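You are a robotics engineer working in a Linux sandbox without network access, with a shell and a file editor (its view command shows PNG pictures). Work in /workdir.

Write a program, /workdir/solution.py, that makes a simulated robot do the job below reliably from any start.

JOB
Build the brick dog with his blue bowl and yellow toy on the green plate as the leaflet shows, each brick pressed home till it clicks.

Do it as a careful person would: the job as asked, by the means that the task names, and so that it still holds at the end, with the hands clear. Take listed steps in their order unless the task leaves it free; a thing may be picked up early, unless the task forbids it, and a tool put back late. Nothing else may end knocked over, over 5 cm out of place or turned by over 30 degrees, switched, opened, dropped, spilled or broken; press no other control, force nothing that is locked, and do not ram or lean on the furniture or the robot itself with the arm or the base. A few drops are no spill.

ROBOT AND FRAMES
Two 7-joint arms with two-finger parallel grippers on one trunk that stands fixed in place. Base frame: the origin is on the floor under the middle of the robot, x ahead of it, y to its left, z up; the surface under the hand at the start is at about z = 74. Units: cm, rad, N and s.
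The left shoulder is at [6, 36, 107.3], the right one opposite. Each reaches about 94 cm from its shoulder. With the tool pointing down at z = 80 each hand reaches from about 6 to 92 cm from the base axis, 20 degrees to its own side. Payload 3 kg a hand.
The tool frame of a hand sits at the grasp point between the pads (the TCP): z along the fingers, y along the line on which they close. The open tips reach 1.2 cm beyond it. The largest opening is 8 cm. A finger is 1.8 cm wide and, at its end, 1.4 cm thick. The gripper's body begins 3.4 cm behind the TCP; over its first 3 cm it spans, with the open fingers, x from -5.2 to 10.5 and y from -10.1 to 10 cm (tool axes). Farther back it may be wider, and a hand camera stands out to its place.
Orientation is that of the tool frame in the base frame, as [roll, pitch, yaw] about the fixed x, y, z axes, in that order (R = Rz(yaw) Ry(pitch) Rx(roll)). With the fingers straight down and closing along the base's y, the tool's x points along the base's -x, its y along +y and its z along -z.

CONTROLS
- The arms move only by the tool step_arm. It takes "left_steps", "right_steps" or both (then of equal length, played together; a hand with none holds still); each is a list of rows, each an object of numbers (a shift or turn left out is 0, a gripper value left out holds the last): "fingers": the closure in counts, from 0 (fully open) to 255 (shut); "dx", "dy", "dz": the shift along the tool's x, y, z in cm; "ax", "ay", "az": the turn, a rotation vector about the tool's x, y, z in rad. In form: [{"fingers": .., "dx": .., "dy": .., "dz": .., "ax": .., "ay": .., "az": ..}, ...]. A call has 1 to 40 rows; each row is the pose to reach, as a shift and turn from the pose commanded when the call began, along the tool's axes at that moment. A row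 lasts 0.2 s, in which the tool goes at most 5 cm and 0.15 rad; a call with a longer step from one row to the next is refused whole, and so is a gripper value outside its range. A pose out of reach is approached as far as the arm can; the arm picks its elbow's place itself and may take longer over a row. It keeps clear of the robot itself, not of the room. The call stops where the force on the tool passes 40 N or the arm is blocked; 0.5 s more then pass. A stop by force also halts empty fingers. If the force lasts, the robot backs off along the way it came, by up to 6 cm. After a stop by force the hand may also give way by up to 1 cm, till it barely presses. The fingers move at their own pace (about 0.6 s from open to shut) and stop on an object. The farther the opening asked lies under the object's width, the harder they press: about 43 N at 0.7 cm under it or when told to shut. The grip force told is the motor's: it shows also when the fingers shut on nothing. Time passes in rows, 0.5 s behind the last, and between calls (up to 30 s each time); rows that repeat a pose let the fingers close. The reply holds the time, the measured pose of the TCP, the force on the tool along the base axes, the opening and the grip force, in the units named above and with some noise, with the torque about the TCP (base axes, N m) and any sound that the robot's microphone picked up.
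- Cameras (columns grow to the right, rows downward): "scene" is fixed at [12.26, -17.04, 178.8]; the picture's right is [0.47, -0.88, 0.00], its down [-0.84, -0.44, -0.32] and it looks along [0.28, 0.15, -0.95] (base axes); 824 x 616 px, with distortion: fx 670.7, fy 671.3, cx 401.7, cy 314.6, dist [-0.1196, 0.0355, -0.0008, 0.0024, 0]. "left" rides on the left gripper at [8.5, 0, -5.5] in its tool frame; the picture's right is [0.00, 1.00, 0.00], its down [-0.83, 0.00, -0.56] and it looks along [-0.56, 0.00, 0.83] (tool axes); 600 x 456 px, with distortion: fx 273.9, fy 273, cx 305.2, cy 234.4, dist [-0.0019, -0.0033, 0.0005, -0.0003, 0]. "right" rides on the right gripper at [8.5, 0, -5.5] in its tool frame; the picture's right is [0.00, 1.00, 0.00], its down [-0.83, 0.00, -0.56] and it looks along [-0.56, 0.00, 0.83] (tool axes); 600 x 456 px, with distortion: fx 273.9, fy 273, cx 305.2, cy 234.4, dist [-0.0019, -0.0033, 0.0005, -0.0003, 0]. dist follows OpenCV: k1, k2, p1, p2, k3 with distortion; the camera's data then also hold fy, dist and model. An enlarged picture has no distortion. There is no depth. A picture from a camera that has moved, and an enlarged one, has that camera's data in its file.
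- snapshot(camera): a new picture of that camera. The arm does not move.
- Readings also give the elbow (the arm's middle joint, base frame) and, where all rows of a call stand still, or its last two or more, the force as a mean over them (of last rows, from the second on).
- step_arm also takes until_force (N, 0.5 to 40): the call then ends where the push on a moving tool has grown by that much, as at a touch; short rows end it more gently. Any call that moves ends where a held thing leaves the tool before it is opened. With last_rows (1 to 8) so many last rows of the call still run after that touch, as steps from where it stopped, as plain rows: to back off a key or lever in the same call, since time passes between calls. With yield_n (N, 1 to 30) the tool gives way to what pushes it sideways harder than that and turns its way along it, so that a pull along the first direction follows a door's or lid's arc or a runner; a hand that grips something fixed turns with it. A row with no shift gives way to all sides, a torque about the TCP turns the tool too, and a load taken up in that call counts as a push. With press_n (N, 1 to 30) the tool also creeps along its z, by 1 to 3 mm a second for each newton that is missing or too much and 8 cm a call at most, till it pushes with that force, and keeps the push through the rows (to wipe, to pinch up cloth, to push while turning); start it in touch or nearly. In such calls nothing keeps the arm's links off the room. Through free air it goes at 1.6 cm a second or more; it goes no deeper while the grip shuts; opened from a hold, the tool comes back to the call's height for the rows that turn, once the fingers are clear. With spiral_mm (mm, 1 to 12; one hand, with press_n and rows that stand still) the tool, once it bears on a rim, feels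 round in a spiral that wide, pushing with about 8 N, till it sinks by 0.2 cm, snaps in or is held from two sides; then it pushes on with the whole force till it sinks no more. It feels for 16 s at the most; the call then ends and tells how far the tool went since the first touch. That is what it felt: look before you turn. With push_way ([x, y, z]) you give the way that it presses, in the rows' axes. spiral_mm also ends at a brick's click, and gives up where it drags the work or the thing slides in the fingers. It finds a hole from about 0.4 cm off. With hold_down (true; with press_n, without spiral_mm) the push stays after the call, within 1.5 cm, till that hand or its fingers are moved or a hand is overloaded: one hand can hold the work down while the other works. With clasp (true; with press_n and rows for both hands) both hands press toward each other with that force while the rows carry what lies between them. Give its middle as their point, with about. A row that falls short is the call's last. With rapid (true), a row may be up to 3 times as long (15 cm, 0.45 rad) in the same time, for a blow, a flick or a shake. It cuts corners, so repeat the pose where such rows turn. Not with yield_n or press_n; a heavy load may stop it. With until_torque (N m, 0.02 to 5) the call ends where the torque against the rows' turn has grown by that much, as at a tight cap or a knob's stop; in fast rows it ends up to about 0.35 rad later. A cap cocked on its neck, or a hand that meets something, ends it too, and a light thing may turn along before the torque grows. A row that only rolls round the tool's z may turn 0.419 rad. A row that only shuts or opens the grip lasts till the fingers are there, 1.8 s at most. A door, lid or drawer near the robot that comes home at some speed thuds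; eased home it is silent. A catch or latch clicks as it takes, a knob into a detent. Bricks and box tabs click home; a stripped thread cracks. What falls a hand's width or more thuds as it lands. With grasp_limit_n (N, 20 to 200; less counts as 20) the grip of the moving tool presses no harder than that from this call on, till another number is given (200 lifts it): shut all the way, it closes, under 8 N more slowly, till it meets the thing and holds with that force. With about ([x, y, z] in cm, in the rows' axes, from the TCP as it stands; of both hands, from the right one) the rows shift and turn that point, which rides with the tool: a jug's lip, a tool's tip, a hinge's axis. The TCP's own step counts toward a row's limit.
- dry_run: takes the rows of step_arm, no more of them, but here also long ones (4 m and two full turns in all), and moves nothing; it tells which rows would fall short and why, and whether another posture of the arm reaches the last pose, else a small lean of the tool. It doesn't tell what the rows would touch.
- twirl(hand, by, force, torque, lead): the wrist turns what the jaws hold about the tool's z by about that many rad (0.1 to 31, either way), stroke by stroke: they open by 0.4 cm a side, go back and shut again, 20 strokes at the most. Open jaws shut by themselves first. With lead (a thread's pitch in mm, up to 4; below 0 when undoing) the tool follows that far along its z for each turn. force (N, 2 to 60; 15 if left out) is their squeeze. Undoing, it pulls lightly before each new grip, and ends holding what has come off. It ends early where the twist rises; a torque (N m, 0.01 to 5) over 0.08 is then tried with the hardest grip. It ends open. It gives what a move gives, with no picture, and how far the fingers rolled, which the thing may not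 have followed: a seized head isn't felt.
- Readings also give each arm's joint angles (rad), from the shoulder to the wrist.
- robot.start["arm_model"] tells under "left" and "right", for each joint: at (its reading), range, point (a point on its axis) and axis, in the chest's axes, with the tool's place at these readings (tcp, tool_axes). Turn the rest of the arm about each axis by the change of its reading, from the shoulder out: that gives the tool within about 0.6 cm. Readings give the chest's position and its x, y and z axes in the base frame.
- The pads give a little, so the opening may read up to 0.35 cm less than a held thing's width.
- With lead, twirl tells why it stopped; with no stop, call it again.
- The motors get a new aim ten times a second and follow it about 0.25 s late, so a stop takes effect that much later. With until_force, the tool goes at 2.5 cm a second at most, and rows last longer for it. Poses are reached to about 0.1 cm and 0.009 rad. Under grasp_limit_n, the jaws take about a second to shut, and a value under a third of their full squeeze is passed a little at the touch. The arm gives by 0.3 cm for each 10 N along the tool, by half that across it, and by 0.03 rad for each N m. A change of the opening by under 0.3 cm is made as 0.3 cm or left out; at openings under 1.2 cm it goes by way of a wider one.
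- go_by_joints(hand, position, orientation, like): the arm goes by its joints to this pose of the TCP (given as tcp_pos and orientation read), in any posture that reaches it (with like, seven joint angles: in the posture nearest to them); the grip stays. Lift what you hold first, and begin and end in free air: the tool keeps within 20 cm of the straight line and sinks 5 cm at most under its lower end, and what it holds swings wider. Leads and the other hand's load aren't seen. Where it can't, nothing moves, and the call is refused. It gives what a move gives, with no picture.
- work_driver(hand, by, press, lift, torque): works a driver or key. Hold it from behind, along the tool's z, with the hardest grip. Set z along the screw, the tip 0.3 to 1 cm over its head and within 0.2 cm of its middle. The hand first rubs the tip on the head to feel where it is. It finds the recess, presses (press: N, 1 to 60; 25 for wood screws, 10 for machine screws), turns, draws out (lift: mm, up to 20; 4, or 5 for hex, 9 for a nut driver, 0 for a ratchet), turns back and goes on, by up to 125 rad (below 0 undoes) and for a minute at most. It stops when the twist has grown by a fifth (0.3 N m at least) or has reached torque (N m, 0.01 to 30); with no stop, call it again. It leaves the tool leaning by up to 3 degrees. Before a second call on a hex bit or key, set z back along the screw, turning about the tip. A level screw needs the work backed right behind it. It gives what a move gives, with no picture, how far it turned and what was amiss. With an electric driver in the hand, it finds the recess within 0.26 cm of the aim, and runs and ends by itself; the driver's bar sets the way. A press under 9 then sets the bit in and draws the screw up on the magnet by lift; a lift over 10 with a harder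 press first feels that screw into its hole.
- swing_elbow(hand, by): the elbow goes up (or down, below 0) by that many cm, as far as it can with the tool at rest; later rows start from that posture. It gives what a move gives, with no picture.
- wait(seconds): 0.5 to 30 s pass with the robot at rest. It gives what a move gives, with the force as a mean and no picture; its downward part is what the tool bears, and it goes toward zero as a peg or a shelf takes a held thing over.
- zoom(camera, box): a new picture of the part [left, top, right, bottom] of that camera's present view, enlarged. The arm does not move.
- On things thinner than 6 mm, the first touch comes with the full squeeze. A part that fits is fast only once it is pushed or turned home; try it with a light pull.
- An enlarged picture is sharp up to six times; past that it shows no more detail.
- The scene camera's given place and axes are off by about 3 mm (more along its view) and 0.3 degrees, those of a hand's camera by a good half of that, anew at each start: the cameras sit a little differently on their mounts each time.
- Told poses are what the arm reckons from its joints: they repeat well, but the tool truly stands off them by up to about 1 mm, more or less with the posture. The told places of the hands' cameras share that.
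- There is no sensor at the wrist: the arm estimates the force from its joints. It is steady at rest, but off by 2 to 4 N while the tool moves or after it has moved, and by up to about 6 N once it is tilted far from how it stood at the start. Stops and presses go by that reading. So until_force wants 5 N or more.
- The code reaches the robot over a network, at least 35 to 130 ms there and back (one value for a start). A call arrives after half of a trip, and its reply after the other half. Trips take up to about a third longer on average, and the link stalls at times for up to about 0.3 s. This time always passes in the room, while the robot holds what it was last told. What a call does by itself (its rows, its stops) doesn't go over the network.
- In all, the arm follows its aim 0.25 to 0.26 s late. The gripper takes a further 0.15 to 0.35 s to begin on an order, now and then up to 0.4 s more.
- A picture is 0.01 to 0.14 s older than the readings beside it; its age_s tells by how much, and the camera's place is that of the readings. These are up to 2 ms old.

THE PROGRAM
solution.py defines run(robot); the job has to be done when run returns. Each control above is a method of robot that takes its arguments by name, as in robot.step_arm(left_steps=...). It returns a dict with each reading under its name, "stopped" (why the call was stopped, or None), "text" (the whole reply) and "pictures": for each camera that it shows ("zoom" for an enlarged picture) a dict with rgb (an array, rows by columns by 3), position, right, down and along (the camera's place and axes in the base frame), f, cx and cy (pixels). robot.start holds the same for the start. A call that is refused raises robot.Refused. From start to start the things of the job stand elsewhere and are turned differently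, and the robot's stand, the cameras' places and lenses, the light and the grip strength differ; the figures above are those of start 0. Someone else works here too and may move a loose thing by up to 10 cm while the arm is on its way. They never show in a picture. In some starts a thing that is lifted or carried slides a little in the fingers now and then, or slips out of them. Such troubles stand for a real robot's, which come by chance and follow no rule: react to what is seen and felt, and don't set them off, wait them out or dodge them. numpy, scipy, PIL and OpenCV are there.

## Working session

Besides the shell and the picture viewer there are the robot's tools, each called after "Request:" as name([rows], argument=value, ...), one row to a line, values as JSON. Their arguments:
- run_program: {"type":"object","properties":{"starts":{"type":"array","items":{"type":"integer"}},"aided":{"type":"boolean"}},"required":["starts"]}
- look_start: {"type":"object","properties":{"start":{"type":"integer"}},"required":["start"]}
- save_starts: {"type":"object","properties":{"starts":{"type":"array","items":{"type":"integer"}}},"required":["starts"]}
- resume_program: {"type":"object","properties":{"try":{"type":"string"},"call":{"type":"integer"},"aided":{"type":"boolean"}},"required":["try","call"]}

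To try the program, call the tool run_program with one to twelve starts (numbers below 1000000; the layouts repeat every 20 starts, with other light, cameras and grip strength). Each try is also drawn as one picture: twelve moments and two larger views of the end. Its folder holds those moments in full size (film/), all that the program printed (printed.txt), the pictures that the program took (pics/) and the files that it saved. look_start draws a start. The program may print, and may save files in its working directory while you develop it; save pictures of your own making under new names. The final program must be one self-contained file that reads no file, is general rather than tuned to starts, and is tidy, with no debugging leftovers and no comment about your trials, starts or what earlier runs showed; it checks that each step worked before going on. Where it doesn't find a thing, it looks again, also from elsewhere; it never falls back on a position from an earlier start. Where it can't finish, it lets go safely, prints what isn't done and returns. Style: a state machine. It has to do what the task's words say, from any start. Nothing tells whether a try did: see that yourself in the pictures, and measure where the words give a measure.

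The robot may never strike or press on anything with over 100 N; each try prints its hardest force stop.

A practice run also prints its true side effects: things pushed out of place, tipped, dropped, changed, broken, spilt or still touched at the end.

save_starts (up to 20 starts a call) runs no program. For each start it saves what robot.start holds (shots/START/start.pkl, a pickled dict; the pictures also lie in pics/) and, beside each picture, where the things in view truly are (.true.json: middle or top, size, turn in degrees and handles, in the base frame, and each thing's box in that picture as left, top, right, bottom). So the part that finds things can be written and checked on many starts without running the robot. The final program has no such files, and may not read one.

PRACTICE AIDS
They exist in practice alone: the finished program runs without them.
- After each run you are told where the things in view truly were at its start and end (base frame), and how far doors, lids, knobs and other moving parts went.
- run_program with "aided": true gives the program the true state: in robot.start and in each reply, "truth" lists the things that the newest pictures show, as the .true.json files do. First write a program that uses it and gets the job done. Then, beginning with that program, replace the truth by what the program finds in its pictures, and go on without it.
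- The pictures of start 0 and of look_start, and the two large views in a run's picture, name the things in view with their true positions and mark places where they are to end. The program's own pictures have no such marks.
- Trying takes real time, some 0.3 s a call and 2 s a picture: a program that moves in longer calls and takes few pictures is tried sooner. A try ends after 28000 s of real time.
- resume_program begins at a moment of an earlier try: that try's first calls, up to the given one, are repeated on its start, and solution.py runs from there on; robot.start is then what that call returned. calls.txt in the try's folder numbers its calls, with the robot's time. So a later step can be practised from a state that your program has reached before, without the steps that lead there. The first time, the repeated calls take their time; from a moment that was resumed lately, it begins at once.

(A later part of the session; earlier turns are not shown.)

```bash
cd /workdir; cat src/a_base.py src/b_shape.py src/c_view.py
```

```text
"""Builds the brick dog, his bowl and his toy on the green plate.

Lengths are in cm, angles in rad, forces in N. Poses are 4x4 matrices.
"""
from collections import Counter, namedtuple
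from enum import Enum, auto
from functools import lru_cache
from itertools import product

import cv2
import numpy as np
from scipy.ndimage import distance_transform_edt
from scipy.spatial import KDTree
from scipy.spatial.transform import Rotation

# ---------------------------------------------------------------- the kit and the leaflet

TABLE = 74.0
PITCH = 1.6
BRICK, PLATE = 1.92, 0.64
PLAY = 0.04
STUD_HEIGHT, STUD_RADIUS, HOLE_RADIUS = 0.425, 0.47, 0.289
WALL, TUBE_RADIUS = 0.29, 0.65

# A kind of part: its studs along the dog, its studs across him and its height.
Kind = namedtuple("Kind", "colour along across height")
# A part in the model: its first column and row on the plate, and the height of its underside.
Step = namedtuple("Step", "kind column row level")

BASE = Step(Kind("green", 12, 6, PLATE), 0, 0, 0.0)
STEPS = (
    Step(Kind("white", 2, 2, BRICK), 1, 2, PLATE),
    Step(Kind("white", 2, 2, BRICK), 7, 2, PLATE),
    Step(Kind("yellow", 2, 2, BRICK), 10, 0, PLATE),
    Step(Kind("blue", 2, 2, BRICK), 10, 4, PLATE),
    Step(Kind("orange", 2, 2, PLATE), 10, 4, PLATE + BRICK),
    Step(Kind("brown", 8, 2, PLATE), 1, 2, PLATE + BRICK),
    Step(Kind("brown", 4, 2, BRICK), 1, 2, 2 * PLATE + BRICK),
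    Step(Kind("white", 2, 2, BRICK), 5, 2, 2 * PLATE + BRICK),
    Step(Kind("brown", 2, 2, BRICK), 7, 2, 2 * PLATE + BRICK),
    Step(Kind("black", 2, 2, PLATE), 3, 2, 2 * PLATE + 2 * BRICK),
    Step(Kind("red", 2, 2, PLATE), 7, 2, 2 * PLATE + 2 * BRICK),
    Step(Kind("brown", 1, 2, BRICK), 1, 2, 2 * PLATE + 2 * BRICK),
    Step(Kind("beige", 3, 2, BRICK), 7, 2, 3 * PLATE + 2 * BRICK),
    Step(Kind("white", 1, 2, PLATE), 1, 2, 2 * PLATE + 3 * BRICK),
    Step(Kind("black", 1, 2, PLATE), 9, 2, 3 * PLATE + 3 * BRICK),
    Step(Kind("brown", 2, 2, BRICK), 7, 2, 3 * PLATE + 3 * BRICK),
    Step(Kind("black", 1, 2, BRICK), 7, 2, 3 * PLATE + 4 * BRICK),
)
# The nose sits on the snout's overhang, so a hard push on it levers the snout off.
SNOUT, NOSE = 12, 14
KINDS = tuple(dict.fromkeys(step.kind for step in STEPS))


def name_of(kind):
    small, large = sorted((kind.along, kind.across))
    return f"{kind.colour} {small}x{large} {'brick' if kind.height == BRICK else 'plate'}"


def size_of(kind):
    return np.array([kind.along * PITCH - PLAY, kind.across * PITCH - PLAY, kind.height])


def box_of(kind):
    """The lowest and the highest corner of a part, without its studs."""
    return size_of(kind) * [-0.5, -0.5, 0], size_of(kind) * [0.5, 0.5, 1]


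def seat_of(step):
    """The middle of the part's underside, from the middle of the green plate's underside."""
    return np.array([(step.column + (step.kind.along - BASE.kind.along) / 2) * PITCH,
                     (step.row + (step.kind.across - BASE.kind.across) / 2) * PITCH, step.level])


# ---------------------------------------------------------------- poses

def pose_of(position=(0, 0, 0), turn=(0, 0, 0)):
    pose = np.eye(4)
    pose[:3, :3] = Rotation.from_rotvec(turn).as_matrix()
    pose[:3, 3] = position
    return pose


def flat_pose(x, y, z, yaw):
    return pose_of((x, y, z), (0, 0, yaw))


def inverse(pose):
    result = np.eye(4)
    result[:3, :3] = pose[:3, :3].T
    result[:3, 3] = -pose[:3, :3].T @ pose[:3, 3]
    return result


def apply(pose, points):
    return np.asarray(points) @ pose[:3, :3].T + pose[:3, 3]


def offset(origin, pose):
    """The shift and the turn that lead from one pose to another, in the axes of the first."""
    relative = inverse(origin) @ pose
    return np.r_[relative[:3, 3], Rotation.from_matrix(relative[:3, :3]).as_rotvec()]


def moved(pose, change):
    return pose @ pose_of(change[:3], change[3:])


def shifted(pose, shift):
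    return pose_of(shift) @ pose


def raised(pose, height):
    return shifted(pose, (0, 0, height))


def distance(pose, other):
    return float(np.linalg.norm(pose[:3, 3] - other[:3, 3]))


def yaw_of(pose):
    return float(np.arctan2(pose[1, 0], pose[0, 0]))


def levelled(pose):
    return flat_pose(*pose[:2, 3], TABLE, yaw_of(pose))


def hand_pose(position, heading, lean=0.0):
    """The tool pointing down, its camera looking along the heading; a lean above 0 lifts the camera."""
    return pose_of(position, (0, 0, heading)) @ pose_of(turn=(0, np.pi + lean, 0))


def heading_of(tool):
    return float(np.arctan2(-tool[0, 1], tool[1, 1]))


def wrap(angle, period=2 * np.pi):
    return (angle + period / 2) % period - period / 2


def corners_of(low, high):
    return np.array([[x, y, z] for x in (low[0], high[0]) for y in (low[1], high[1])
                     for z in (low[2], high[2])], float)


# ---------------------------------------------------------------- shapes

def circle(count):
    angles = (np.arange(count) + 0.5) * 2 * np.pi / count
    return np.c_[np.cos(angles), np.sin(angles), np.zeros(count)]


class Shape:
    """Parts joined to one body, with points along the edges that a camera can see."""

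    def __init__(self, parts, with_underside=False):
        self.boxes, studs, samples = [], [], []
        for index, (kind, seat) in enumerate(parts):
            low, high = seat + box_of(kind)[0] + [0, 0, PLAY], seat + box_of(kind)[1]
            self.boxes.append((low, high))
            studs.append(self._grid(kind.along, kind.across) + seat + [0, 0, kind.height])
            details = [self._rings(studs[-1] + [0, 0, STUD_HEIGHT - rounding], radius)
                       for radius, rounding in ((HOLE_RADIUS, 0), (STUD_RADIUS, 0.015))]
            if with_underside:
                tubes = self._grid(kind.along - 1, kind.across - 1) + seat + [0, 0, PLAY]
                details += [self._rings(tubes, radius) for radius in (STUD_RADIUS, TUBE_RADIUS)]
                details += self._box_edges(low + [WALL, WALL, 0], (high - low - 2 * WALL) * [1, 1, 0])
            for is_detail, edges in enumerate((self._box_edges(low, high - low), details)):
                samples += [np.c_[points, tangents, np.tile((index, is_detail), (len(points), 1))] for points, tangents in edges]
        self.studs = np.concatenate(studs)
        samples = np.concatenate(samples)
        self.points, self.tangents = samples[:, :3], samples[:, 3:6]
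        self.owner, self.is_detail = samples[:, 6].astype(int), samples[:, 7] > 0
        tops = self.studs[:, None] + circle(8) * STUD_RADIUS + [0, 0, STUD_HEIGHT - 0.02]
        self.outline = np.concatenate([*(corners_of(*box) for box in self.boxes), tops.reshape(-1, 3)])

    @staticmethod
    def _grid(columns, rows):
        places = [[i - (columns - 1) / 2, j - (rows - 1) / 2, 0] for i in range(columns) for j in range(rows)]
        return np.reshape(places, (-1, 3)) * PITCH

    @staticmethod
    def _rings(centres, radius):
        spokes = circle(14)
        return (centres[:, None] + spokes * radius).reshape(-1, 3), np.tile(np.cross([0, 0, 1], spokes), (len(centres), 1))

    @staticmethod
    def _box_edges(low, size):
        for way in np.eye(3)[size > 0]:
            count = max(3, int(size @ way / 0.16))
            run = np.outer((np.arange(count) + 0.5) / count, size * way)
            for corner in np.unique(corners_of(low, low + size * (1 - way)), axis=0):
                yield corner + run, np.tile(way, (count, 1))

    def hides(self, points, eye):
        """Which of the points the body hides from the eye; all in the body's frame."""
        rays = eye - points
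        rays[np.abs(rays) < 1e-9] = 1e-9
        hidden = np.zeros(len(points), bool)
        for low, high in self.boxes:
            a, b = (low + 0.008 - points) / rays, (high - 0.008 - points) / rays
            hidden |= np.maximum(np.minimum(a, b).max(1), 0) < np.minimum(np.maximum(a, b).min(1), 1)
        left = np.flatnonzero(~hidden)
        start, ray = points[left, None], rays[left, None]
        a = (self.studs[:, 2] - start[..., 2]) / ray[..., 2]
        b = a + (STUD_HEIGHT - 0.02) / ray[..., 2]
        first, last = np.maximum(np.minimum(a, b), 0), np.minimum(np.maximum(a, b), 1)
        to_stud = self.studs[:, :2] - start[..., :2]
        nearest = np.clip((to_stud * ray[..., :2]).sum(-1) / (ray[..., :2] ** 2).sum(-1), first, last)
        miss = np.linalg.norm(to_stud - nearest[..., None] * ray[..., :2], axis=-1)
        hidden[left] = ((first < last) & (miss < STUD_RADIUS)).any(1)
        return hidden


@lru_cache(maxsize=None)
def part_shape(kind):
    return Shape([(kind, np.zeros(3))], with_underside=True)


@lru_cache(maxsize=None)
def model_shape(count):
    """The green plate with the first so many parts on it."""
    return Shape([(step.kind, seat_of(step)) for step in (BASE, *STEPS[:count])])


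def finger_boxes(opening):
    """The palm, the pads and the links between them, as boxes in the tool's frame."""
    half = opening / 2
    yield corners_of((-2.5, -10.5, -5.0), (2.6, 10.5, -3.15))
    for side in (-1, 1):
        yield corners_of((-1.0, side * (half - 0.12), -0.6), (0.95, side * (half + 1.6), 1.22))
        yield corners_of((-1.05, side * (half + 0.6), -1.6), (1.05, side * (half + 2.1), 0.0))
        yield corners_of((-1.15, side * (half + 0.4), -3.4), (1.15, side * (half + 2.8), -1.2))


def box_points(low, high, step=0.7):
    """Points all over the faces of a box."""
    axes = [np.linspace(a, b, int(abs(b - a) / step) + 2) for a, b in zip(low, high)]
    grid = np.stack(np.meshgrid(*axes, indexing="ij"), -1)
    outer = np.ones(grid.shape[:3], bool)
    outer[1:-1, 1:-1, 1:-1] = False
    return grid[outer]


HAND_BODY = np.concatenate([
    box_points((-2.4, -10.3, -7.0), (2.4, 10.3, -3.4)),
    box_points((-3.3, -10.3, -11.0), (3.3, 10.3, -7.0), 1.5),
    box_points((-5.3, -1.9, -8.0), (-2.4, 1.9, -4.0)),
    box_points((2.4, -1.5, -10.0), (10.8, 1.5, -4.3)),
    *(circle(40) * radius + [0, 0, z] for radius, z in ((10.0, -11.0), (10.0, -16.0), (7.0, -22.0))),
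])
FINGERTIP = 1.2
FINGER = np.concatenate([
    box_points((-0.9, 0.0, -0.4), (0.9, 1.4, FINGERTIP), 0.45),
    box_points((-0.9, 0.0, -1.1), (0.9, 2.0, -0.7), 0.45),
    box_points((-1.1, 1.0, -3.4), (1.1, 2.6, -1.5)),
])


def hand_points(opening):
    """Points all over the hand, in the tool's frame."""
    finger = FINGER + [0, opening / 2, 0]
    return np.concatenate([HAND_BODY, finger, finger * [1, -1, 1]])


# ---------------------------------------------------------------- pictures

class View:
    """A picture without distortion, with the pose of its camera and a mask of what is not to be used."""

    def __init__(self, picture, pose):
        rgb = np.ascontiguousarray(picture["rgb"])
        self.focal, self.middle = float(picture["f"]), np.array([picture["cx"], picture["cy"]], float)
        if picture.get("dist") is not None:
            ideal = np.array([[self.focal, 0, self.middle[0]], [0, self.focal, self.middle[1]], [0, 0, 1]])
            lens = ideal.copy()
            lens[1, 1] = picture.get("fy", self.focal)
            maps = cv2.initUndistortRectifyMap(lens, np.asarray(picture["dist"], float), None, ideal,
                                               rgb.shape[1::-1], cv2.CV_32FC1)
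            rgb = cv2.remap(rgb, *maps, cv2.INTER_LINEAR, borderMode=cv2.BORDER_REPLICATE)
        self.rgb, self.pose = rgb, pose
        self.size = np.array(rgb.shape[1::-1])
        self.blocked = np.zeros(rgb.shape[:2], np.uint8)
        self.smooth = cv2.GaussianBlur(rgb.astype(np.float32), (0, 0), 0.9)

    @property
    def eye(self):
        return self.pose[:3, 3]

    def project(self, points):
        local = apply(inverse(self.pose), points)
        return self.middle + self.focal * local[..., :2] / np.maximum(local[..., 2:], 0.5)

    def on_level(self, pixels, z):
        """Where the rays through these pixels meet a level plane."""
        flat = (np.asarray(pixels, float) - self.middle) / self.focal
        rays = np.concatenate([flat, np.ones_like(flat[..., :1])], -1) @ self.pose[:3, :3].T
        return self.eye + rays * (z - self.eye[2]) / np.minimum(rays[..., 2:], -0.02)

    def scale_at(self, point):
        """Pixels to a centimetre at that point."""
        return self.focal / max(1.0, self.depths(point))

    def silhouette(self, points, grow=0):
        mask = np.zeros_like(self.blocked)
        hull = cv2.convexHull(np.clip(self.project(points), -60000, 60000).astype(np.float32))
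        hull = np.round(hull * 8).astype(np.int32)
        cv2.fillConvexPoly(mask, hull, 1, shift=3)
        if grow:
            cv2.polylines(mask, [hull], True, 1, 2 * grow + 1, shift=3)
        return mask

    def depths(self, points):
        return apply(inverse(self.pose), points)[..., 2]

    def silhouette_ahead(self, corners, grow=0):
        """The silhouette of a convex body that may reach behind the camera."""
        depths = self.depths(corners) - 4.0
        ahead, behind = depths > 0, depths <= 0
        shares = depths[ahead, None] / (depths[ahead, None] - depths[behind])
        cuts = corners[ahead, None] + shares[..., None] * (corners[behind] - corners[ahead, None])
        points = np.concatenate([corners[ahead], cuts.reshape(-1, 3)])
        return self.silhouette(points, grow) if len(points) > 2 else np.zeros_like(self.blocked)

    def block(self, points, grow=2):
        self.blocked |= self.silhouette(points, grow)

    def shows(self, pixels, margin=3):
        inside = ((pixels >= margin) & (pixels < self.size - 1 - margin)).all(-1)
        columns, rows = np.moveaxis(np.clip(np.round(pixels), 0, self.size - 1).astype(int), -1, 0)
        return inside & (self.blocked[rows, columns] == 0)

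    def shows_whole(self, mask):
        """Whether next to nothing of the patch can be cut off."""
        wider = cv2.dilate(np.pad(np.uint8(mask), 4), np.ones((7, 7), np.uint8))
        return self.shows(pixels_of(wider > cv2.erode(wider, None)) - 4, 0).mean() > 0.9

    def sample(self, image, pixels):
        return cv2.remap(image, pixels.astype(np.float32), None, cv2.INTER_LINEAR, borderMode=cv2.BORDER_REPLICATE)


def camera_pose(picture):
    pose = np.eye(4)
    axes = np.column_stack([picture["right"], picture["down"], picture["along"]])
    pose[:3, :3] = Rotation.from_matrix(axes).as_matrix()
    pose[:3, 3] = picture["position"]
    return pose


# ---------------------------------------------------------------- fitting a shape to the edges in pictures

Fit = namedtuple("Fit", "pose support")


class Edges:
    """The edge points of a shape that one view shows."""

    def __init__(self, view, shape, pose, owners=None, most=1500):
        self.view = view
        chosen = np.flatnonzero(view.shows(view.project(apply(pose, shape.points))))
        if owners is not None:
            chosen = chosen[np.isin(shape.owner[chosen], owners)]
        chosen = chosen[~shape.hides(shape.points[chosen], apply(inverse(pose), view.eye))]
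        if len(chosen) > most:
            chosen = chosen[np.linspace(0, len(chosen) - 1, most).astype(int)]
        self.points, self.tangents = shape.points[chosen], shape.tangents[chosen]
        self.is_detail = shape.is_detail[chosen]
        self.scale = view.scale_at(apply(pose, self.points.mean(0))) if len(chosen) else 1.0

    def project(self, pose):
        """The points in the picture and the normals of their edges."""
        pixels = self.view.project(apply(pose, self.points))
        way = self.view.project(apply(pose, self.points + 0.01 * self.tangents)) - pixels
        way /= np.maximum(np.linalg.norm(way, axis=1, keepdims=True), 1e-9)
        return pixels, way[:, ::-1] * [1, -1]

    def slopes(self, pixels, normals, reach):
        """How steeply the colour changes along each normal, from -reach to reach pixels, and the grain there."""
        steps = np.arange(-reach - 1, reach + 2)
        profile = self.view.sample(self.view.smooth, pixels[:, None] + steps[:, None] * normals[:, None])
        return np.linalg.norm(profile[:, 2:] - profile[:, :-2], axis=-1), 2.0 + 0.02 * profile[:, 1:-1].mean(-1)

    def match(self, pixels, normals, width):
        """For each point the distance to the likeliest edge within about that width, and its strength."""
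        reach = int(np.ceil(2.2 * width)) + 1
        slopes, grain = self.slopes(pixels, normals, reach)
        steps = np.arange(-reach + 1, reach)
        inner = slopes[:, 1:-1]
        peaks = inner / grain[:, 1:-1] * ((inner >= slopes[:, :-2]) & (inner > slopes[:, 2:]))
        best = (np.sqrt(peaks) * np.exp(-0.5 * (steps / width) ** 2)).argmax(1)
        rows = np.arange(len(best))
        before, at, after = (slopes[rows, best + k] for k in range(3))
        between = np.clip(0.5 * (before - after) / np.minimum(before - 2 * at + after, -1e-6), -0.5, 0.5)
        strength = peaks[rows, best]
        return steps[best] + between, np.clip((strength - 0.8) / 2.5, 0, 1)

    def jacobian(self, pose, pixels, normals):
        return np.column_stack([
            ((self.view.project(apply(moved(pose, 1e-4 * unit), self.points)) - pixels) * normals).sum(1) / 1e-4
            for unit in np.eye(6)])

    def agreement(self, pose):
        """For each point, from 0 to 1, how plainly the picture has an edge there."""
        tolerance = max(1.0, 0.035 * self.scale)
        miss, strength = self.match(*self.project(pose), 1.5 * tolerance)
        return strength * np.exp(-0.5 * (miss / tolerance) ** 2)


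def fit_edges(views, shape, guess, spread, reach=0.25, prior=None, owners=None):
    """Moves the shape from the guess till its edges lie on those in the views.

    spread: how far the pose may stand off the prior (the guess by default), along and about its own axes.
    """
    pose, prior = guess, guess if prior is None else prior
    stiffness = np.diag(1 / np.square(spread))
    sets = []
    for round_, width in enumerate(np.geomspace(reach, 0.025, 8)):
        if round_ in (0, 4):
            sets = [edges for edges in (Edges(view, shape, pose, owners) for view in views) if len(edges.points) > 10]
        if not sets:
            return Fit(guess, 0.0)
        slopes, misses, strengths, widths = [], [], [], []
        for edges in sets:
            pixels, normals = edges.project(pose)
            in_pixels = max(1.2, width * edges.scale)
            miss, strength = edges.match(pixels, normals, in_pixels)
            slopes.append(edges.jacobian(pose, pixels, normals))
            misses.append(miss)
            strengths.append(strength)
            widths.append(np.full(len(miss), in_pixels))
        slopes, misses, strengths, widths = map(np.concatenate, (slopes, misses, strengths, widths))
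        away, change = offset(prior, pose), np.zeros(6)
        for _ in range(4):
            weights = strengths / (1 + ((misses - slopes @ change) / (0.5 * widths)) ** 2) ** 2 / widths ** 2 / 4
            information = slopes.T @ (slopes * weights[:, None])
            change = np.linalg.solve(information + stiffness, slopes.T @ (weights * misses) - stiffness @ away)
        pose = moved(pose, change)
    return Fit(pose, float(np.concatenate([edges.agreement(pose) for edges in sets]).mean()))
```

```bash
cd /workdir; cat src/d_find.py src/e_model.py
```

```text
# ---------------------------------------------------------------- colours

# Each colour against the table's, in logarithms: red over green, blue over green, brightness. A colour is given
# as it looks in full light, in the shade and with a sheen on it.
COLOURS = {
    "white": [(0.21, -0.13, 0.4), (0.21, -0.13, -0.3)],
    "black": [(0.21, -0.11, -2.3), (0.12, -0.06, -1.4)],
    "beige": [(0.3, -0.38, 0.3), (0.36, -0.52, -0.5)],
    "yellow": [(0.55, -1.4, -0.2), (0.68, -1.75, -1.0), (0.45, -0.9, 0.1)],
    "orange": [(0.95, -1.15, -0.35), (1.25, -1.35, -1.0), (0.7, -0.7, 0.05)],
    "brown": [(0.8, -0.65, -1.1), (0.68, -0.42, -1.9), (0.5, -0.33, -0.85)],
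    "red": [(2.05, -0.23, -1.2), (1.4, -0.2, -1.7), (1.2, -0.18, -0.5)],
    "blue": [(-0.7, 0.78, -0.9), (-0.35, 0.8, -1.7), (-0.3, 0.4, -0.4)],
    "green": [(-1.05, -0.95, -1.0), (-0.6, -0.65, -1.8), (-0.35, -0.4, -0.4)],
}
COLOUR_NAMES = list(COLOURS)
COLOUR_WEIGHTS = np.float32([1.0, 1.0, 0.22])


def colour_distances(tints):
    """For each tint, how far it lies from each of the colours."""
    return np.stack([np.min([np.square((tints - np.float32(look)) * COLOUR_WEIGHTS).sum(-1) for look in looks], 0)
                     for looks in COLOURS.values()], -1) ** 0.5


class Tints:
    """A view's pixels against the table's colour: which show bare table, and the colours of the others."""

    def __init__(self, view, table_tint=None):
        self.view = view
        tone = np.log(view.smooth + 8)
        self.steepness = cv2.morphologyEx(tone, cv2.MORPH_GRADIENT, np.ones((5, 5), np.uint8)).max(-1)
        tints = np.dstack([tone[..., 0] - tone[..., 1], tone[..., 2] - tone[..., 1], tone.mean(-1)])
        red, blue, light = np.moveaxis(tints, -1, 0)
        likely = (view.blocked == 0) & (light > 3.9) & (blue - red > 0.11) & (blue - red < 0.7) & (blue > -0.08)
        if table_tint is not None:
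            likely &= np.hypot(red - table_tint[0], blue - table_tint[1]) < 0.1
        if likely.mean() > 0.02:
            table_tint = np.median(tints[likely], 0)
        self.table_tint = (-0.2, 0.08, 4.9) if table_tint is None else table_tint
        tints -= np.float32(self.table_tint)
        apart = np.hypot(red, blue)
        light -= self._smoothed(light, (apart < 0.07) & (light > -1.2) & (view.blocked == 0))
        self.tints = tints
        shadow = (light < -0.15) & (light > -1.0) & (apart < 0.11 - 0.14 * light)
        self.shady = (light < -0.5) & (light > -1.7) & (apart < 0.3)
        self.bare = ((apart < 0.115) & (light > -1.0) | shadow) & (view.blocked == 0)
        self.filled = cv2.morphologyEx((~self.bare & (view.blocked == 0)).astype(np.uint8), cv2.MORPH_OPEN,
                                       np.ones((3, 3), np.uint8)) > 0
        self.labels = np.full(view.blocked.shape, -1, np.int8)
        self.labels[self.filled] = colour_distances(tints[self.filled]).argmin(-1)

    @staticmethod
    def _smoothed(values, known):
        small = [cv2.resize(np.float32(layer), None, fx=0.125, fy=0.125, interpolation=cv2.INTER_AREA)
                 for layer in (values * known, known)]
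        total, weight = (cv2.GaussianBlur(layer, (0, 0), 3) + 0.02 * cv2.GaussianBlur(layer, (0, 0), 12)
                         for layer in small)
        return cv2.resize(total / (weight + 1e-4), values.shape[::-1])

    def of(self, colour):
        return self.labels == COLOUR_NAMES.index(colour)

    def blobs(self, wanted, least=1.5):
        """The thick patches of so many cm^2 within a mask that are no bare table, each with its pixels to a cm."""
        size = int(0.5 * self.view.scale_at(self.view.on_level(self.view.size / 2, TABLE + 1))) | 1
        joined = cv2.morphologyEx(np.uint8(self.filled & wanted), cv2.MORPH_CLOSE, np.ones((size, size), np.uint8))
        for rough, scale in self._patches(joined * wanted, least):
            for patch, scale in self._patches(thick_part(filled_in(rough), 0.4 * least ** 0.5 * scale + 0.5), least):
                if self.sharpness(patch) > 0.3 and self.of("green")[patch].mean() < 0.5:
                    yield patch, scale

    def _patches(self, mask, least):
        count, labels, stats, middles = cv2.connectedComponentsWithStats(np.uint8(mask), connectivity=4)
        for index in range(1, count):
            scale = self.view.scale_at(self.view.on_level(middles[index], TABLE + 1))
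            if stats[index, cv2.CC_STAT_AREA] > least * scale ** 2:
                yield labels == index, scale

    def sharpness(self, patch):
        """How abruptly the patch ends. Glare on the table fades out, a part does not."""
        rim = patch & (cv2.erode(np.uint8(patch), np.ones((3, 3), np.uint8)) == 0)
        rim &= cv2.dilate(self.view.blocked, np.ones((7, 7), np.uint8)) == 0
        return np.percentile(self.steepness[rim], 80) if rim.any() else 0.0

    def colour_cost(self, colour, mask):
        """How far the mask is from showing that colour. Glare whitens any part, so it takes more to pass as white."""
        misses = colour_distances(self.tints[mask])
        index = COLOUR_NAMES.index(colour)
        return float(np.percentile(misses[:, index] - 0.7 * misses.min(1), 70 if colour == "white" else 35))


def filled_in(mask):
    contours, _ = cv2.findContours(mask.astype(np.uint8), cv2.RETR_EXTERNAL, cv2.CHAIN_APPROX_SIMPLE)
    return cv2.drawContours(np.zeros(mask.shape, np.uint8), contours, -1, 1, cv2.FILLED) > 0


def thick_part(mask, radius):
    """The mask without what is too thin for a disc of that radius."""
    core = distance_transform_edt(np.pad(mask, 1))[1:-1, 1:-1] > radius
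    return mask & (distance_transform_edt(~core) < 2 * radius) if core.any() else core


def pixels_of(mask):
    return np.argwhere(mask)[:, ::-1].astype(float)


def hull_of(mask):
    return cv2.convexHull(cv2.findNonZero(np.uint8(mask)))[:, 0].astype(float)


# ---------------------------------------------------------------- loose parts

GRID = 0.1
# The scores from which a part counts as recognised, and as surely so.
LIKELY, SURE = 0.5, 0.62


class Thing:
    """Something that lies about: a part of a known kind, or, with no kind, a lump to keep clear of."""

    def __init__(self, kind, pose, outline, score=0.0):
        self.kind, self.pose, self.outline, self.score = kind, pose, outline, score
        self.inspected = False

    @property
    def centre(self):
        return (self.outline.min(0) + self.outline.max(0)) / 2

    @property
    def upright(self):
        """Whether it is a part that stands on the table with its studs up."""
        return self.kind is not None and self.pose[2, 2] > 0.997 and self.pose[2, 3] < TABLE + 0.45


def part_at(kind, pose, score=1.0):
    return Thing(kind, pose, apply(pose, part_shape(kind).outline), score)


def rests_of(kind, step=np.pi / 2):
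    """The part's tilts about each of its axes in such steps, upright first, each set on the level through the origin."""
    angles = np.arange(step, np.pi - 0.01, step)
    turns = [pose_of(), pose_of(turn=(np.pi, 0, 0))] + [pose_of(turn=(angle, 0, 0)) for angle in angles]
    if kind.along != kind.across:
        turns += [pose_of(turn=(0, angle, 0)) for angle in angles]
    turns += [pose_of(turn=(np.pi / 2, 0, 0)) @ flat_pose(0, 0, 0, angle)
              for angle in angles[angles < (np.pi / 4 if kind.along == kind.across else np.pi / 2 - 0.01)]]
    for turn in turns:
        points = apply(turn, np.r_[part_shape(kind).outline, [[0, 0, 0]]])
        low, high = points.min(0), points.max(0)
        yield shifted(turn, (-(low[0] + high[0]) / 2, -(low[1] + high[1]) / 2, -low[2]))


def doubled(ways):
    """Directions with their angles doubled, so that opposite ones agree, and their lengths squared."""
    return np.stack([ways[..., 0] ** 2 - ways[..., 1] ** 2, 2 * ways[..., 0] * ways[..., 1]], -1)


def edge_field(view, mask, level):
    """The edges round the mask as if they lay on a level plane: a grid of their directions, and its first corner."""
    foot = view.on_level(hull_of(mask), level)[:, :2]
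    origin = foot.min(0) - 1.5
    cells = np.moveaxis(np.indices(np.int32(np.minimum(np.ptp(foot, axis=0) + 3, 30) / GRID)), 0, -1)
    pixels = view.project(np.dstack([origin + cells * GRID, np.full(cells.shape[:2], level)]))
    blur = 0.5 * GRID * view.scale_at(np.r_[foot.mean(0), level])
    tone = np.log(view.sample(cv2.GaussianBlur(view.smooth, (0, 0), blur), pixels) + 25)
    field = doubled(np.stack(np.gradient(tone, axis=(0, 1)), -1)).mean(2)
    near = cv2.dilate(view.sample(np.uint8(mask), pixels), np.ones((7, 7), np.uint8)) * view.shows(pixels)
    return np.float32(field / (np.linalg.norm(field, axis=-1, keepdims=True) + 0.03 ** 2) * near[..., None]), origin


def sweep(view, mask, kind, rest, floor=TABLE):
    """Slides the part over the mask in every turn. Gives how well its edges meet those seen at best, and its pose."""
    shape = part_shape(kind)
    level = floor + apply(rest, shape.outline)[:, 2].max() - 0.2
    field, origin = edge_field(view, mask, level)
    middle = origin + np.array(field.shape[:2]) * GRID / 2
    period = 2 * np.pi if abs(rest[2, 2]) < 0.999 else np.pi / 2 if kind.along == kind.across else np.pi
    best, best_pose = 0.1, None
    for yaw in np.arange(0, period, 0.4 / np.linalg.norm(size_of(kind))):
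        pose = flat_pose(*middle, floor, yaw) @ rest
        seen = ~shape.hides(shape.points, apply(inverse(pose), view.eye))
        places, ahead = (view.on_level(view.project(apply(pose, points[seen])), level)[:, :2]
                         for points in (shape.points, shape.points + 0.01 * shape.tangents))
        ways = (ahead - places) / np.maximum(np.linalg.norm(ahead - places, axis=1, keepdims=True), 1e-9)
        cells = np.int32(np.round((places - places.min(0)) / GRID))
        if (cells.max(0) < field.shape[:2]).all():
            template = np.zeros((*(cells.max(0) + 1), 2), np.float32)
            np.add.at(template, tuple(cells.T), -doubled(ways) / len(cells))
            _, match, _, corner = cv2.minMaxLoc(cv2.matchTemplate(field, template, cv2.TM_CCORR))
            if match > best:
                best, best_pose = match, shifted(pose, (*(origin + np.array(corner[::-1]) * GRID - places.min(0)), 0))
    return best, best_pose


def appraise(tints, mask, kind, pose, whole=True):
    """The part in that pose, with a score for its edges, its colour and how much of the mask it covers."""
    view, part = tints.view, part_at(kind, pose, 0.0)
    edges = Edges(view, part_shape(kind), pose)
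    if whole or not any(other.colour == kind.colour and other.along > kind.along for other in KINDS):
        shown = view.shows(view.project(part.outline)).mean() > 0.6
    else:
        shown = view.shows(view.project(part.outline[:, None] + 0.7 * circle(4))).mean() > 0.97
    if len(edges.points) > 20 and shown:
        own = (view.silhouette(part.outline) > 0) & (view.blocked == 0)
        around = view.silhouette(part.outline, int(PITCH * edges.scale)) > 0
        agreement, details = edges.agreement(pose), edges.is_detail
        if 0.2 < details.mean() < 1:
            plain = min(agreement[~details].mean(), agreement[details].mean() + 0.2)
        else:
            plain = agreement.mean() - 0.1
        alike = (mask & ~own & tints.of(kind.colour) & ~tints.shady).sum()
        spill = (1 if whole else 3) * alike + 0.3 * (mask & around & ~own).sum()
        covered = (own.sum() - 0.5 * (own & ~mask).sum()) / (own.sum() + spill)
        part.score = 0.7 * plain + 0.3 * covered - tints.colour_cost(kind.colour, own)
    return part


def best_of(parts, least):
    return max((part for part in parts if part.score > least), key=lambda part: part.score, default=None)


def flipped(kind, pose):
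    """The part in the same place with its studs the other way."""
    return pose @ pose_of((0, 0, kind.height), (np.pi, 0, 0))


def recognise(tints, mask, whole):
    """The part on the table that best explains the mask or a piece of it, or None. Unless whole, the mask is cut off."""
    view = tints.view
    scale = view.scale_at(view.on_level(hull_of(mask).mean(0), TABLE + 1))
    areas = (colour_distances(tints.tints[mask]) < 0.3).sum(0) / scale ** 2
    kinds = [kind for kind in KINDS if areas[COLOUR_NAMES.index(kind.colour)] > 0.25 * kind.along * kind.across]
    parts = []
    for rests in (slice(0, 1), slice(1, None)):
        for kind, rest in ((kind, rest) for kind in kinds for rest in list(rests_of(kind))[rests]):
            _, guess = sweep(view, mask, kind, rest)
            for pose in [] if guess is None else [guess] if abs(guess[2, 2]) > 0.5 else [guess, flipped(kind, guess)]:
                upward = np.abs(pose[2, :3])
                fit = fit_edges([view], part_shape(kind), pose, np.r_[0.4 - 0.3 * upward, 0.004 + 0.15 * upward], 0.15)
                if abs(fit.pose[2, 3] - pose[2, 3]) < 0.5:
                    parts.append(appraise(tints, mask, kind, fit.pose, whole))
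        if best_of(parts, SURE) or not whole:
            break
    return best_of(parts, LIKELY if whole else SURE)


def recognise_fallen(tints, mask, kind, floors):
    """The part of that kind, lying anyhow at about one of these heights, that best explains the mask, or None."""
    def fitted(pose):
        for reach in (0.2, 0.1):
            pose = fit_edges([tints.view], part_shape(kind), pose, np.repeat((0.6, 0.15), 3), reach).pose
        return appraise(tints, mask, kind, pose)

    guesses = [sweep(tints.view, mask, kind, rest, floor) for floor in floors for rest in rests_of(kind, np.pi / 10)]
    parts = [fitted(pose) for _, pose in sorted(guesses, key=lambda guess: -guess[0])[:10] if pose is not None]
    parts += [fitted(flipped(kind, part.pose)) for part in sorted(parts, key=lambda part: -part.score)[:3]]
    return best_of(parts, LIKELY)


def lump_of(view, mask):
    """Room enough for whatever the mask shows, if it is no higher than a brick."""
    foot = view.on_level(hull_of(mask), TABLE + 0.6)[:, :2]
    outline = np.concatenate([np.c_[foot, np.full(len(foot), z)] for z in (TABLE, TABLE + BRICK + STUD_HEIGHT)])
    return Thing(None, flat_pose(*foot.mean(0), TABLE, 0), outline)


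# ---------------------------------------------------------------- the table and the leaflet

class Plan:
    """What the views show of the table's top, on a grid in the base frame."""

    CELL, ORIGIN, SIZE = 0.25, np.array([10.0, -105.0]), (440, 800)

    def __init__(self, all_tints):
        cells = np.dstack(np.meshgrid(*(np.arange(n) for n in self.SIZE), indexing="ij"))
        self.places = np.dstack([self.ORIGIN + cells * self.CELL, np.full(self.SIZE, TABLE)])
        self.bare, self.white = np.zeros(self.SIZE, bool), np.zeros(self.SIZE, bool)
        for tints in all_tints:
            pixels = tints.view.project(self.places)
            seen = tints.view.shows(pixels)
            self.bare |= seen & (tints.view.sample(np.float32(tints.bare), pixels) > 0.5)
            self.white |= seen & (tints.view.sample(np.float32(tints.of("white")), pixels) > 0.5)
        self.bare = largest_patch(cv2.morphologyEx(np.uint8(self.bare), cv2.MORPH_OPEN, np.ones((5, 5), np.uint8)))

    def table(self):
        """The outline of the table."""
        return cv2.convexHull(np.float32(self.places[self.bare][:, :2]))[:, 0]

    def leaflet(self):
        """The pose of the middle of the leaflet's lower edge, with x pointing behind it, or None."""
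        inside = np.zeros(self.SIZE, np.uint8)
        cv2.fillConvexPoly(inside, np.int32((self.table() - self.ORIGIN) / self.CELL)[:, ::-1], 1)
        inside = cv2.erode(inside, np.ones((21, 21), np.uint8)) > 0
        paper = largest_patch(self.white & ~self.bare & inside)
        rim = self.places[paper & (cv2.dilate(np.uint8(self.bare), np.ones((3, 3), np.uint8)) > 0)][:, :2]
        if len(rim) < 60:
            return None
        best = (0,)
        for yaw in np.radians(np.arange(-55, 55, 0.5)):
            depth = rim @ [np.cos(yaw), np.sin(yaw)]
            counts = np.convolve(np.bincount(np.int32((depth - depth.min()) / 0.25)), np.ones(3), "same")
            best = max(best, (counts.max(), yaw, depth.min() + (counts.argmax() + 0.5) * 0.25))
        _, yaw, depth = best
        back, side = np.array([np.cos(yaw), np.sin(yaw)]), np.array([-np.sin(yaw), np.cos(yaw)])
        along = rim[np.abs(rim @ back - depth) < 0.8] @ side
        if np.ptp(along) < 25:
            return None
        return flat_pose(*(back * (depth - 0.6) + side * (along.min() + along.max()) / 2), TABLE, yaw)


def largest_patch(mask):
    count, labels, stats, _ = cv2.connectedComponentsWithStats(np.uint8(mask))
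    return labels == 1 + stats[1:, cv2.CC_STAT_AREA].argmax() if count > 1 else np.zeros(mask.shape, bool)


LEAFLET_SLOPE = 26.6 / 13.2
LEAFLET = np.array([[x, y, z] for x, z in ((0, 0), (13.2, 26.6), (19.5, 26.6), (19.5, 0)) for y in (-21.2, 21.2)])


# ---------------------------------------------------------------- the green plate and what is built on it

def paint_model(view, pose, count):
    """For each pixel the number of the model's part that shows there: 0 for the plate, -1 for none."""
    owners = np.full(view.blocked.shape, -1, np.int8)
    boxes = model_shape(count).boxes
    eye = apply(inverse(pose), view.eye)
    for index in sorted(range(len(boxes)), key=lambda i: (round(boxes[i][0][2], 1), -abs(sum(boxes[i])[0] / 2 - eye[0]))):
        low, high = boxes[index]
        owners[view.silhouette(apply(pose, corners_of(low, high + [0, 0, 0.15]))) > 0] = index
    return owners


STEP_COLOURS = np.int8([COLOUR_NAMES.index(step.kind.colour) for step in (BASE, *STEPS)])


def colour_agreement(tints, pose, count):
    """How well, from 0 to 1, the view's colours agree with the model in that pose, and on how many cm^2."""
    owners = paint_model(tints.view, pose, count)
    expected = (owners >= 0) & (tints.view.blocked == 0)
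    same = expected & (tints.labels == STEP_COLOURS[owners])
    total = (expected | tints.of("green")).sum()
    share = (0.6 * same.sum() + 0.4 * (expected & tints.filled).sum()) / max(1, total)
    return share, total / tints.view.scale_at(pose[:3, 3]) ** 2


def plate_guesses(tints):
    """Poses in which the plate would cover the green that the view shows."""
    green = cv2.morphologyEx(np.uint8(tints.of("green")), cv2.MORPH_OPEN, np.ones((3, 3), np.uint8)) > 0
    green &= largest_patch(cv2.dilate(np.uint8(green), np.ones((15, 15), np.uint8)))
    if green.sum() < 400:
        return
    places = tints.view.on_level(pixels_of(green), TABLE + PLATE)[:, :2]
    middle, extent, angle = cv2.minAreaRect(np.float32(places))
    for quarter in range(4):
        seen = flat_pose(*middle, TABLE, np.radians(angle) + quarter * np.pi / 2)
        spare = (size_of(BASE.kind)[:2] - (extent[::-1] if quarter % 2 else extent)) / 2
        if spare.min() > -1.5:
            for x in {-spare[0], spare[0]} if abs(spare[0]) > 0.3 else {0}:
                for y in {-spare[1], spare[1]} if abs(spare[1]) > 0.3 else {0}:
                    yield seen @ pose_of((x, y, 0))


def fit_model(views, count, guess, reach):
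    return fit_edges(views, model_shape(count), guess, (1, 1, 0.12, 0.004, 0.004, 0.2), reach, levelled(guess))


def find_model(tints, count, known=None):
    """The fit of the model in the view, or None. The studs repeat, so the colours choose among the likely poses."""
    def agreement(pose):
        return colour_agreement(tints, pose, count)[0]

    guesses = sorted(plate_guesses(tints), key=agreement, reverse=True)[:2]
    fits = [] if known is None else [fit_model([tints.view], count, known, 0.3)]
    for guess in guesses:
        if fits and distance(guess, fits[0].pose) < 0.6 and abs(wrap(yaw_of(guess) - yaw_of(fits[0].pose))) < 0.06:
            break
        fits.append(fit_model([tints.view], count, guess, 0.45))
    marks = [agreement(fit.pose) + 0.3 * fit.support for fit in fits]
    if known is not None and distance(fits[0].pose, known) < 0.6:
        marks[0] += 0.02
    best = fits[int(np.argmax(marks))] if fits else None
    return best if best and best.support > 0.3 and agreement(best.pose) > 0.7 else None


def presence(view, pose, count):
    """How much better, from -1 to 1, the view shows that step's part on the model than what it is to cover."""
    shape = model_shape(count + 1)
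    own, bare = Edges(view, shape, pose, [count + 1]), Edges(view, model_shape(count), pose, most=9999)
    covered = shape.hides(bare.points, apply(inverse(pose), view.eye))
    if len(own.points) < 20 or covered.sum() < 20:
        return 0.0
    return float(own.agreement(pose).mean() - bare.agreement(pose)[covered].mean())


def has_risen(view, pose, count, place, height):
    """Whether the view shows the model's parts under that place lifted by so much."""
    shape, local = model_shape(count), apply(inverse(pose), place)
    gaps = [np.linalg.norm(np.clip(local, low, high) - local) for low, high in shape.boxes]
    owners = np.flatnonzero(np.array(gaps) < min(gaps) + 0.3)
    stayed, risen = (fit_edges([view], shape, raised(pose, rise), np.repeat((0.1, 0.03), 3), 0.12, owners=owners).support
                     for rise in (0, height))
    return risen > max(0.4, stayed + 0.1)


def studs_under(count):
    """The studs that that step's part goes onto."""
    step, studs = STEPS[count], model_shape(count).studs
    return studs[(np.abs(studs - seat_of(step)) < size_of(step.kind) * [0.5, 0.5, 0.1]).all(1)]


# ---------------------------------------------------------------- the part in the fingers

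# How far the hand can lean either way close over the table.
LEANS = (-0.42, 0.8)


class Load(namedtuple("Load", "kind pose")):
    """A part with its pose in the tool's frame."""

    @property
    def outline(self):
        return apply(self.pose, part_shape(self.kind).outline)

    @property
    def width(self):
        return float(np.ptp(self.outline[:, 1]))

    @property
    def ready(self):
        """Whether it is held upright, by its middle and across the dog, so that it can go straight onto the model."""
        return abs(self.pose[0, 0]) > 0.995 and self.pose[2, 2] < -0.995 and abs(self.pose[0, 3]) < 0.65

    @property
    def upside_down(self):
        return self.pose[2, 2] > 0.9

    @property
    def tilt_left(self):
        """How far it still tilts when the hand leans as far as it can to bring the studs up."""
        lean = np.clip(np.arctan2(self.pose[0, 2], -self.pose[2, 2]), *LEANS)
        return np.arccos(np.clip((hand_pose((0, 0, 0), 0, lean) @ self.pose)[2, 2], -1, 1))

    @property
    def rights_itself(self):
        return self.tilt_left < 0.5

    def resting(self):
        """The tool's pose for setting it down at the origin: so that it ends upright, or else flat on a face."""
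        axis = self.pose[:3, 2 if abs(self.pose[1, 2]) < 0.7 else 0]
        lean = np.arctan2(axis[0], -axis[2])
        if not self.rights_itself:
            lean = np.mean(LEANS) + wrap(lean - np.mean(LEANS), np.pi / 2)
        tool = hand_pose((0, 0, 0), 0, np.clip(lean, *LEANS))
        outline = apply(tool, self.outline)
        return shifted(tool, -np.r_[outline[:, :2].mean(0), outline[:, 2].min()])


def fit_load(view, load):
    """Fits the part in the fingers, where it may have slid or turned."""
    shape, expected = part_shape(load.kind), view.tool @ load.pose

    def best_fit(turn, sideways):
        spread = np.repeat((0.25, turn), 3)
        fits = [fit_edges([view], shape, shifted(expected, view.tool[:3, :3] @ (0, side, slide)), spread, 0.2)
                for slide in np.arange(-0.9, 1.3, 0.3) for side in sideways]
        best = max(fits, key=lambda fit: fit.support).pose
        return fit_edges([view], shape, best, spread, 0.08, shifted(expected, best[:3, 3] - expected[:3, 3]))

    fit = best_fit(0.005, (0,))
    for turn, sideways, margin in ((0.005, (-0.25, 0.25), 0.0), (0.15, (0,), 0.1)):
        if fit.support < 0.72:
            other = best_fit(turn, sideways)
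            fit = other if other.support > fit.support + margin else fit
    return fit
```

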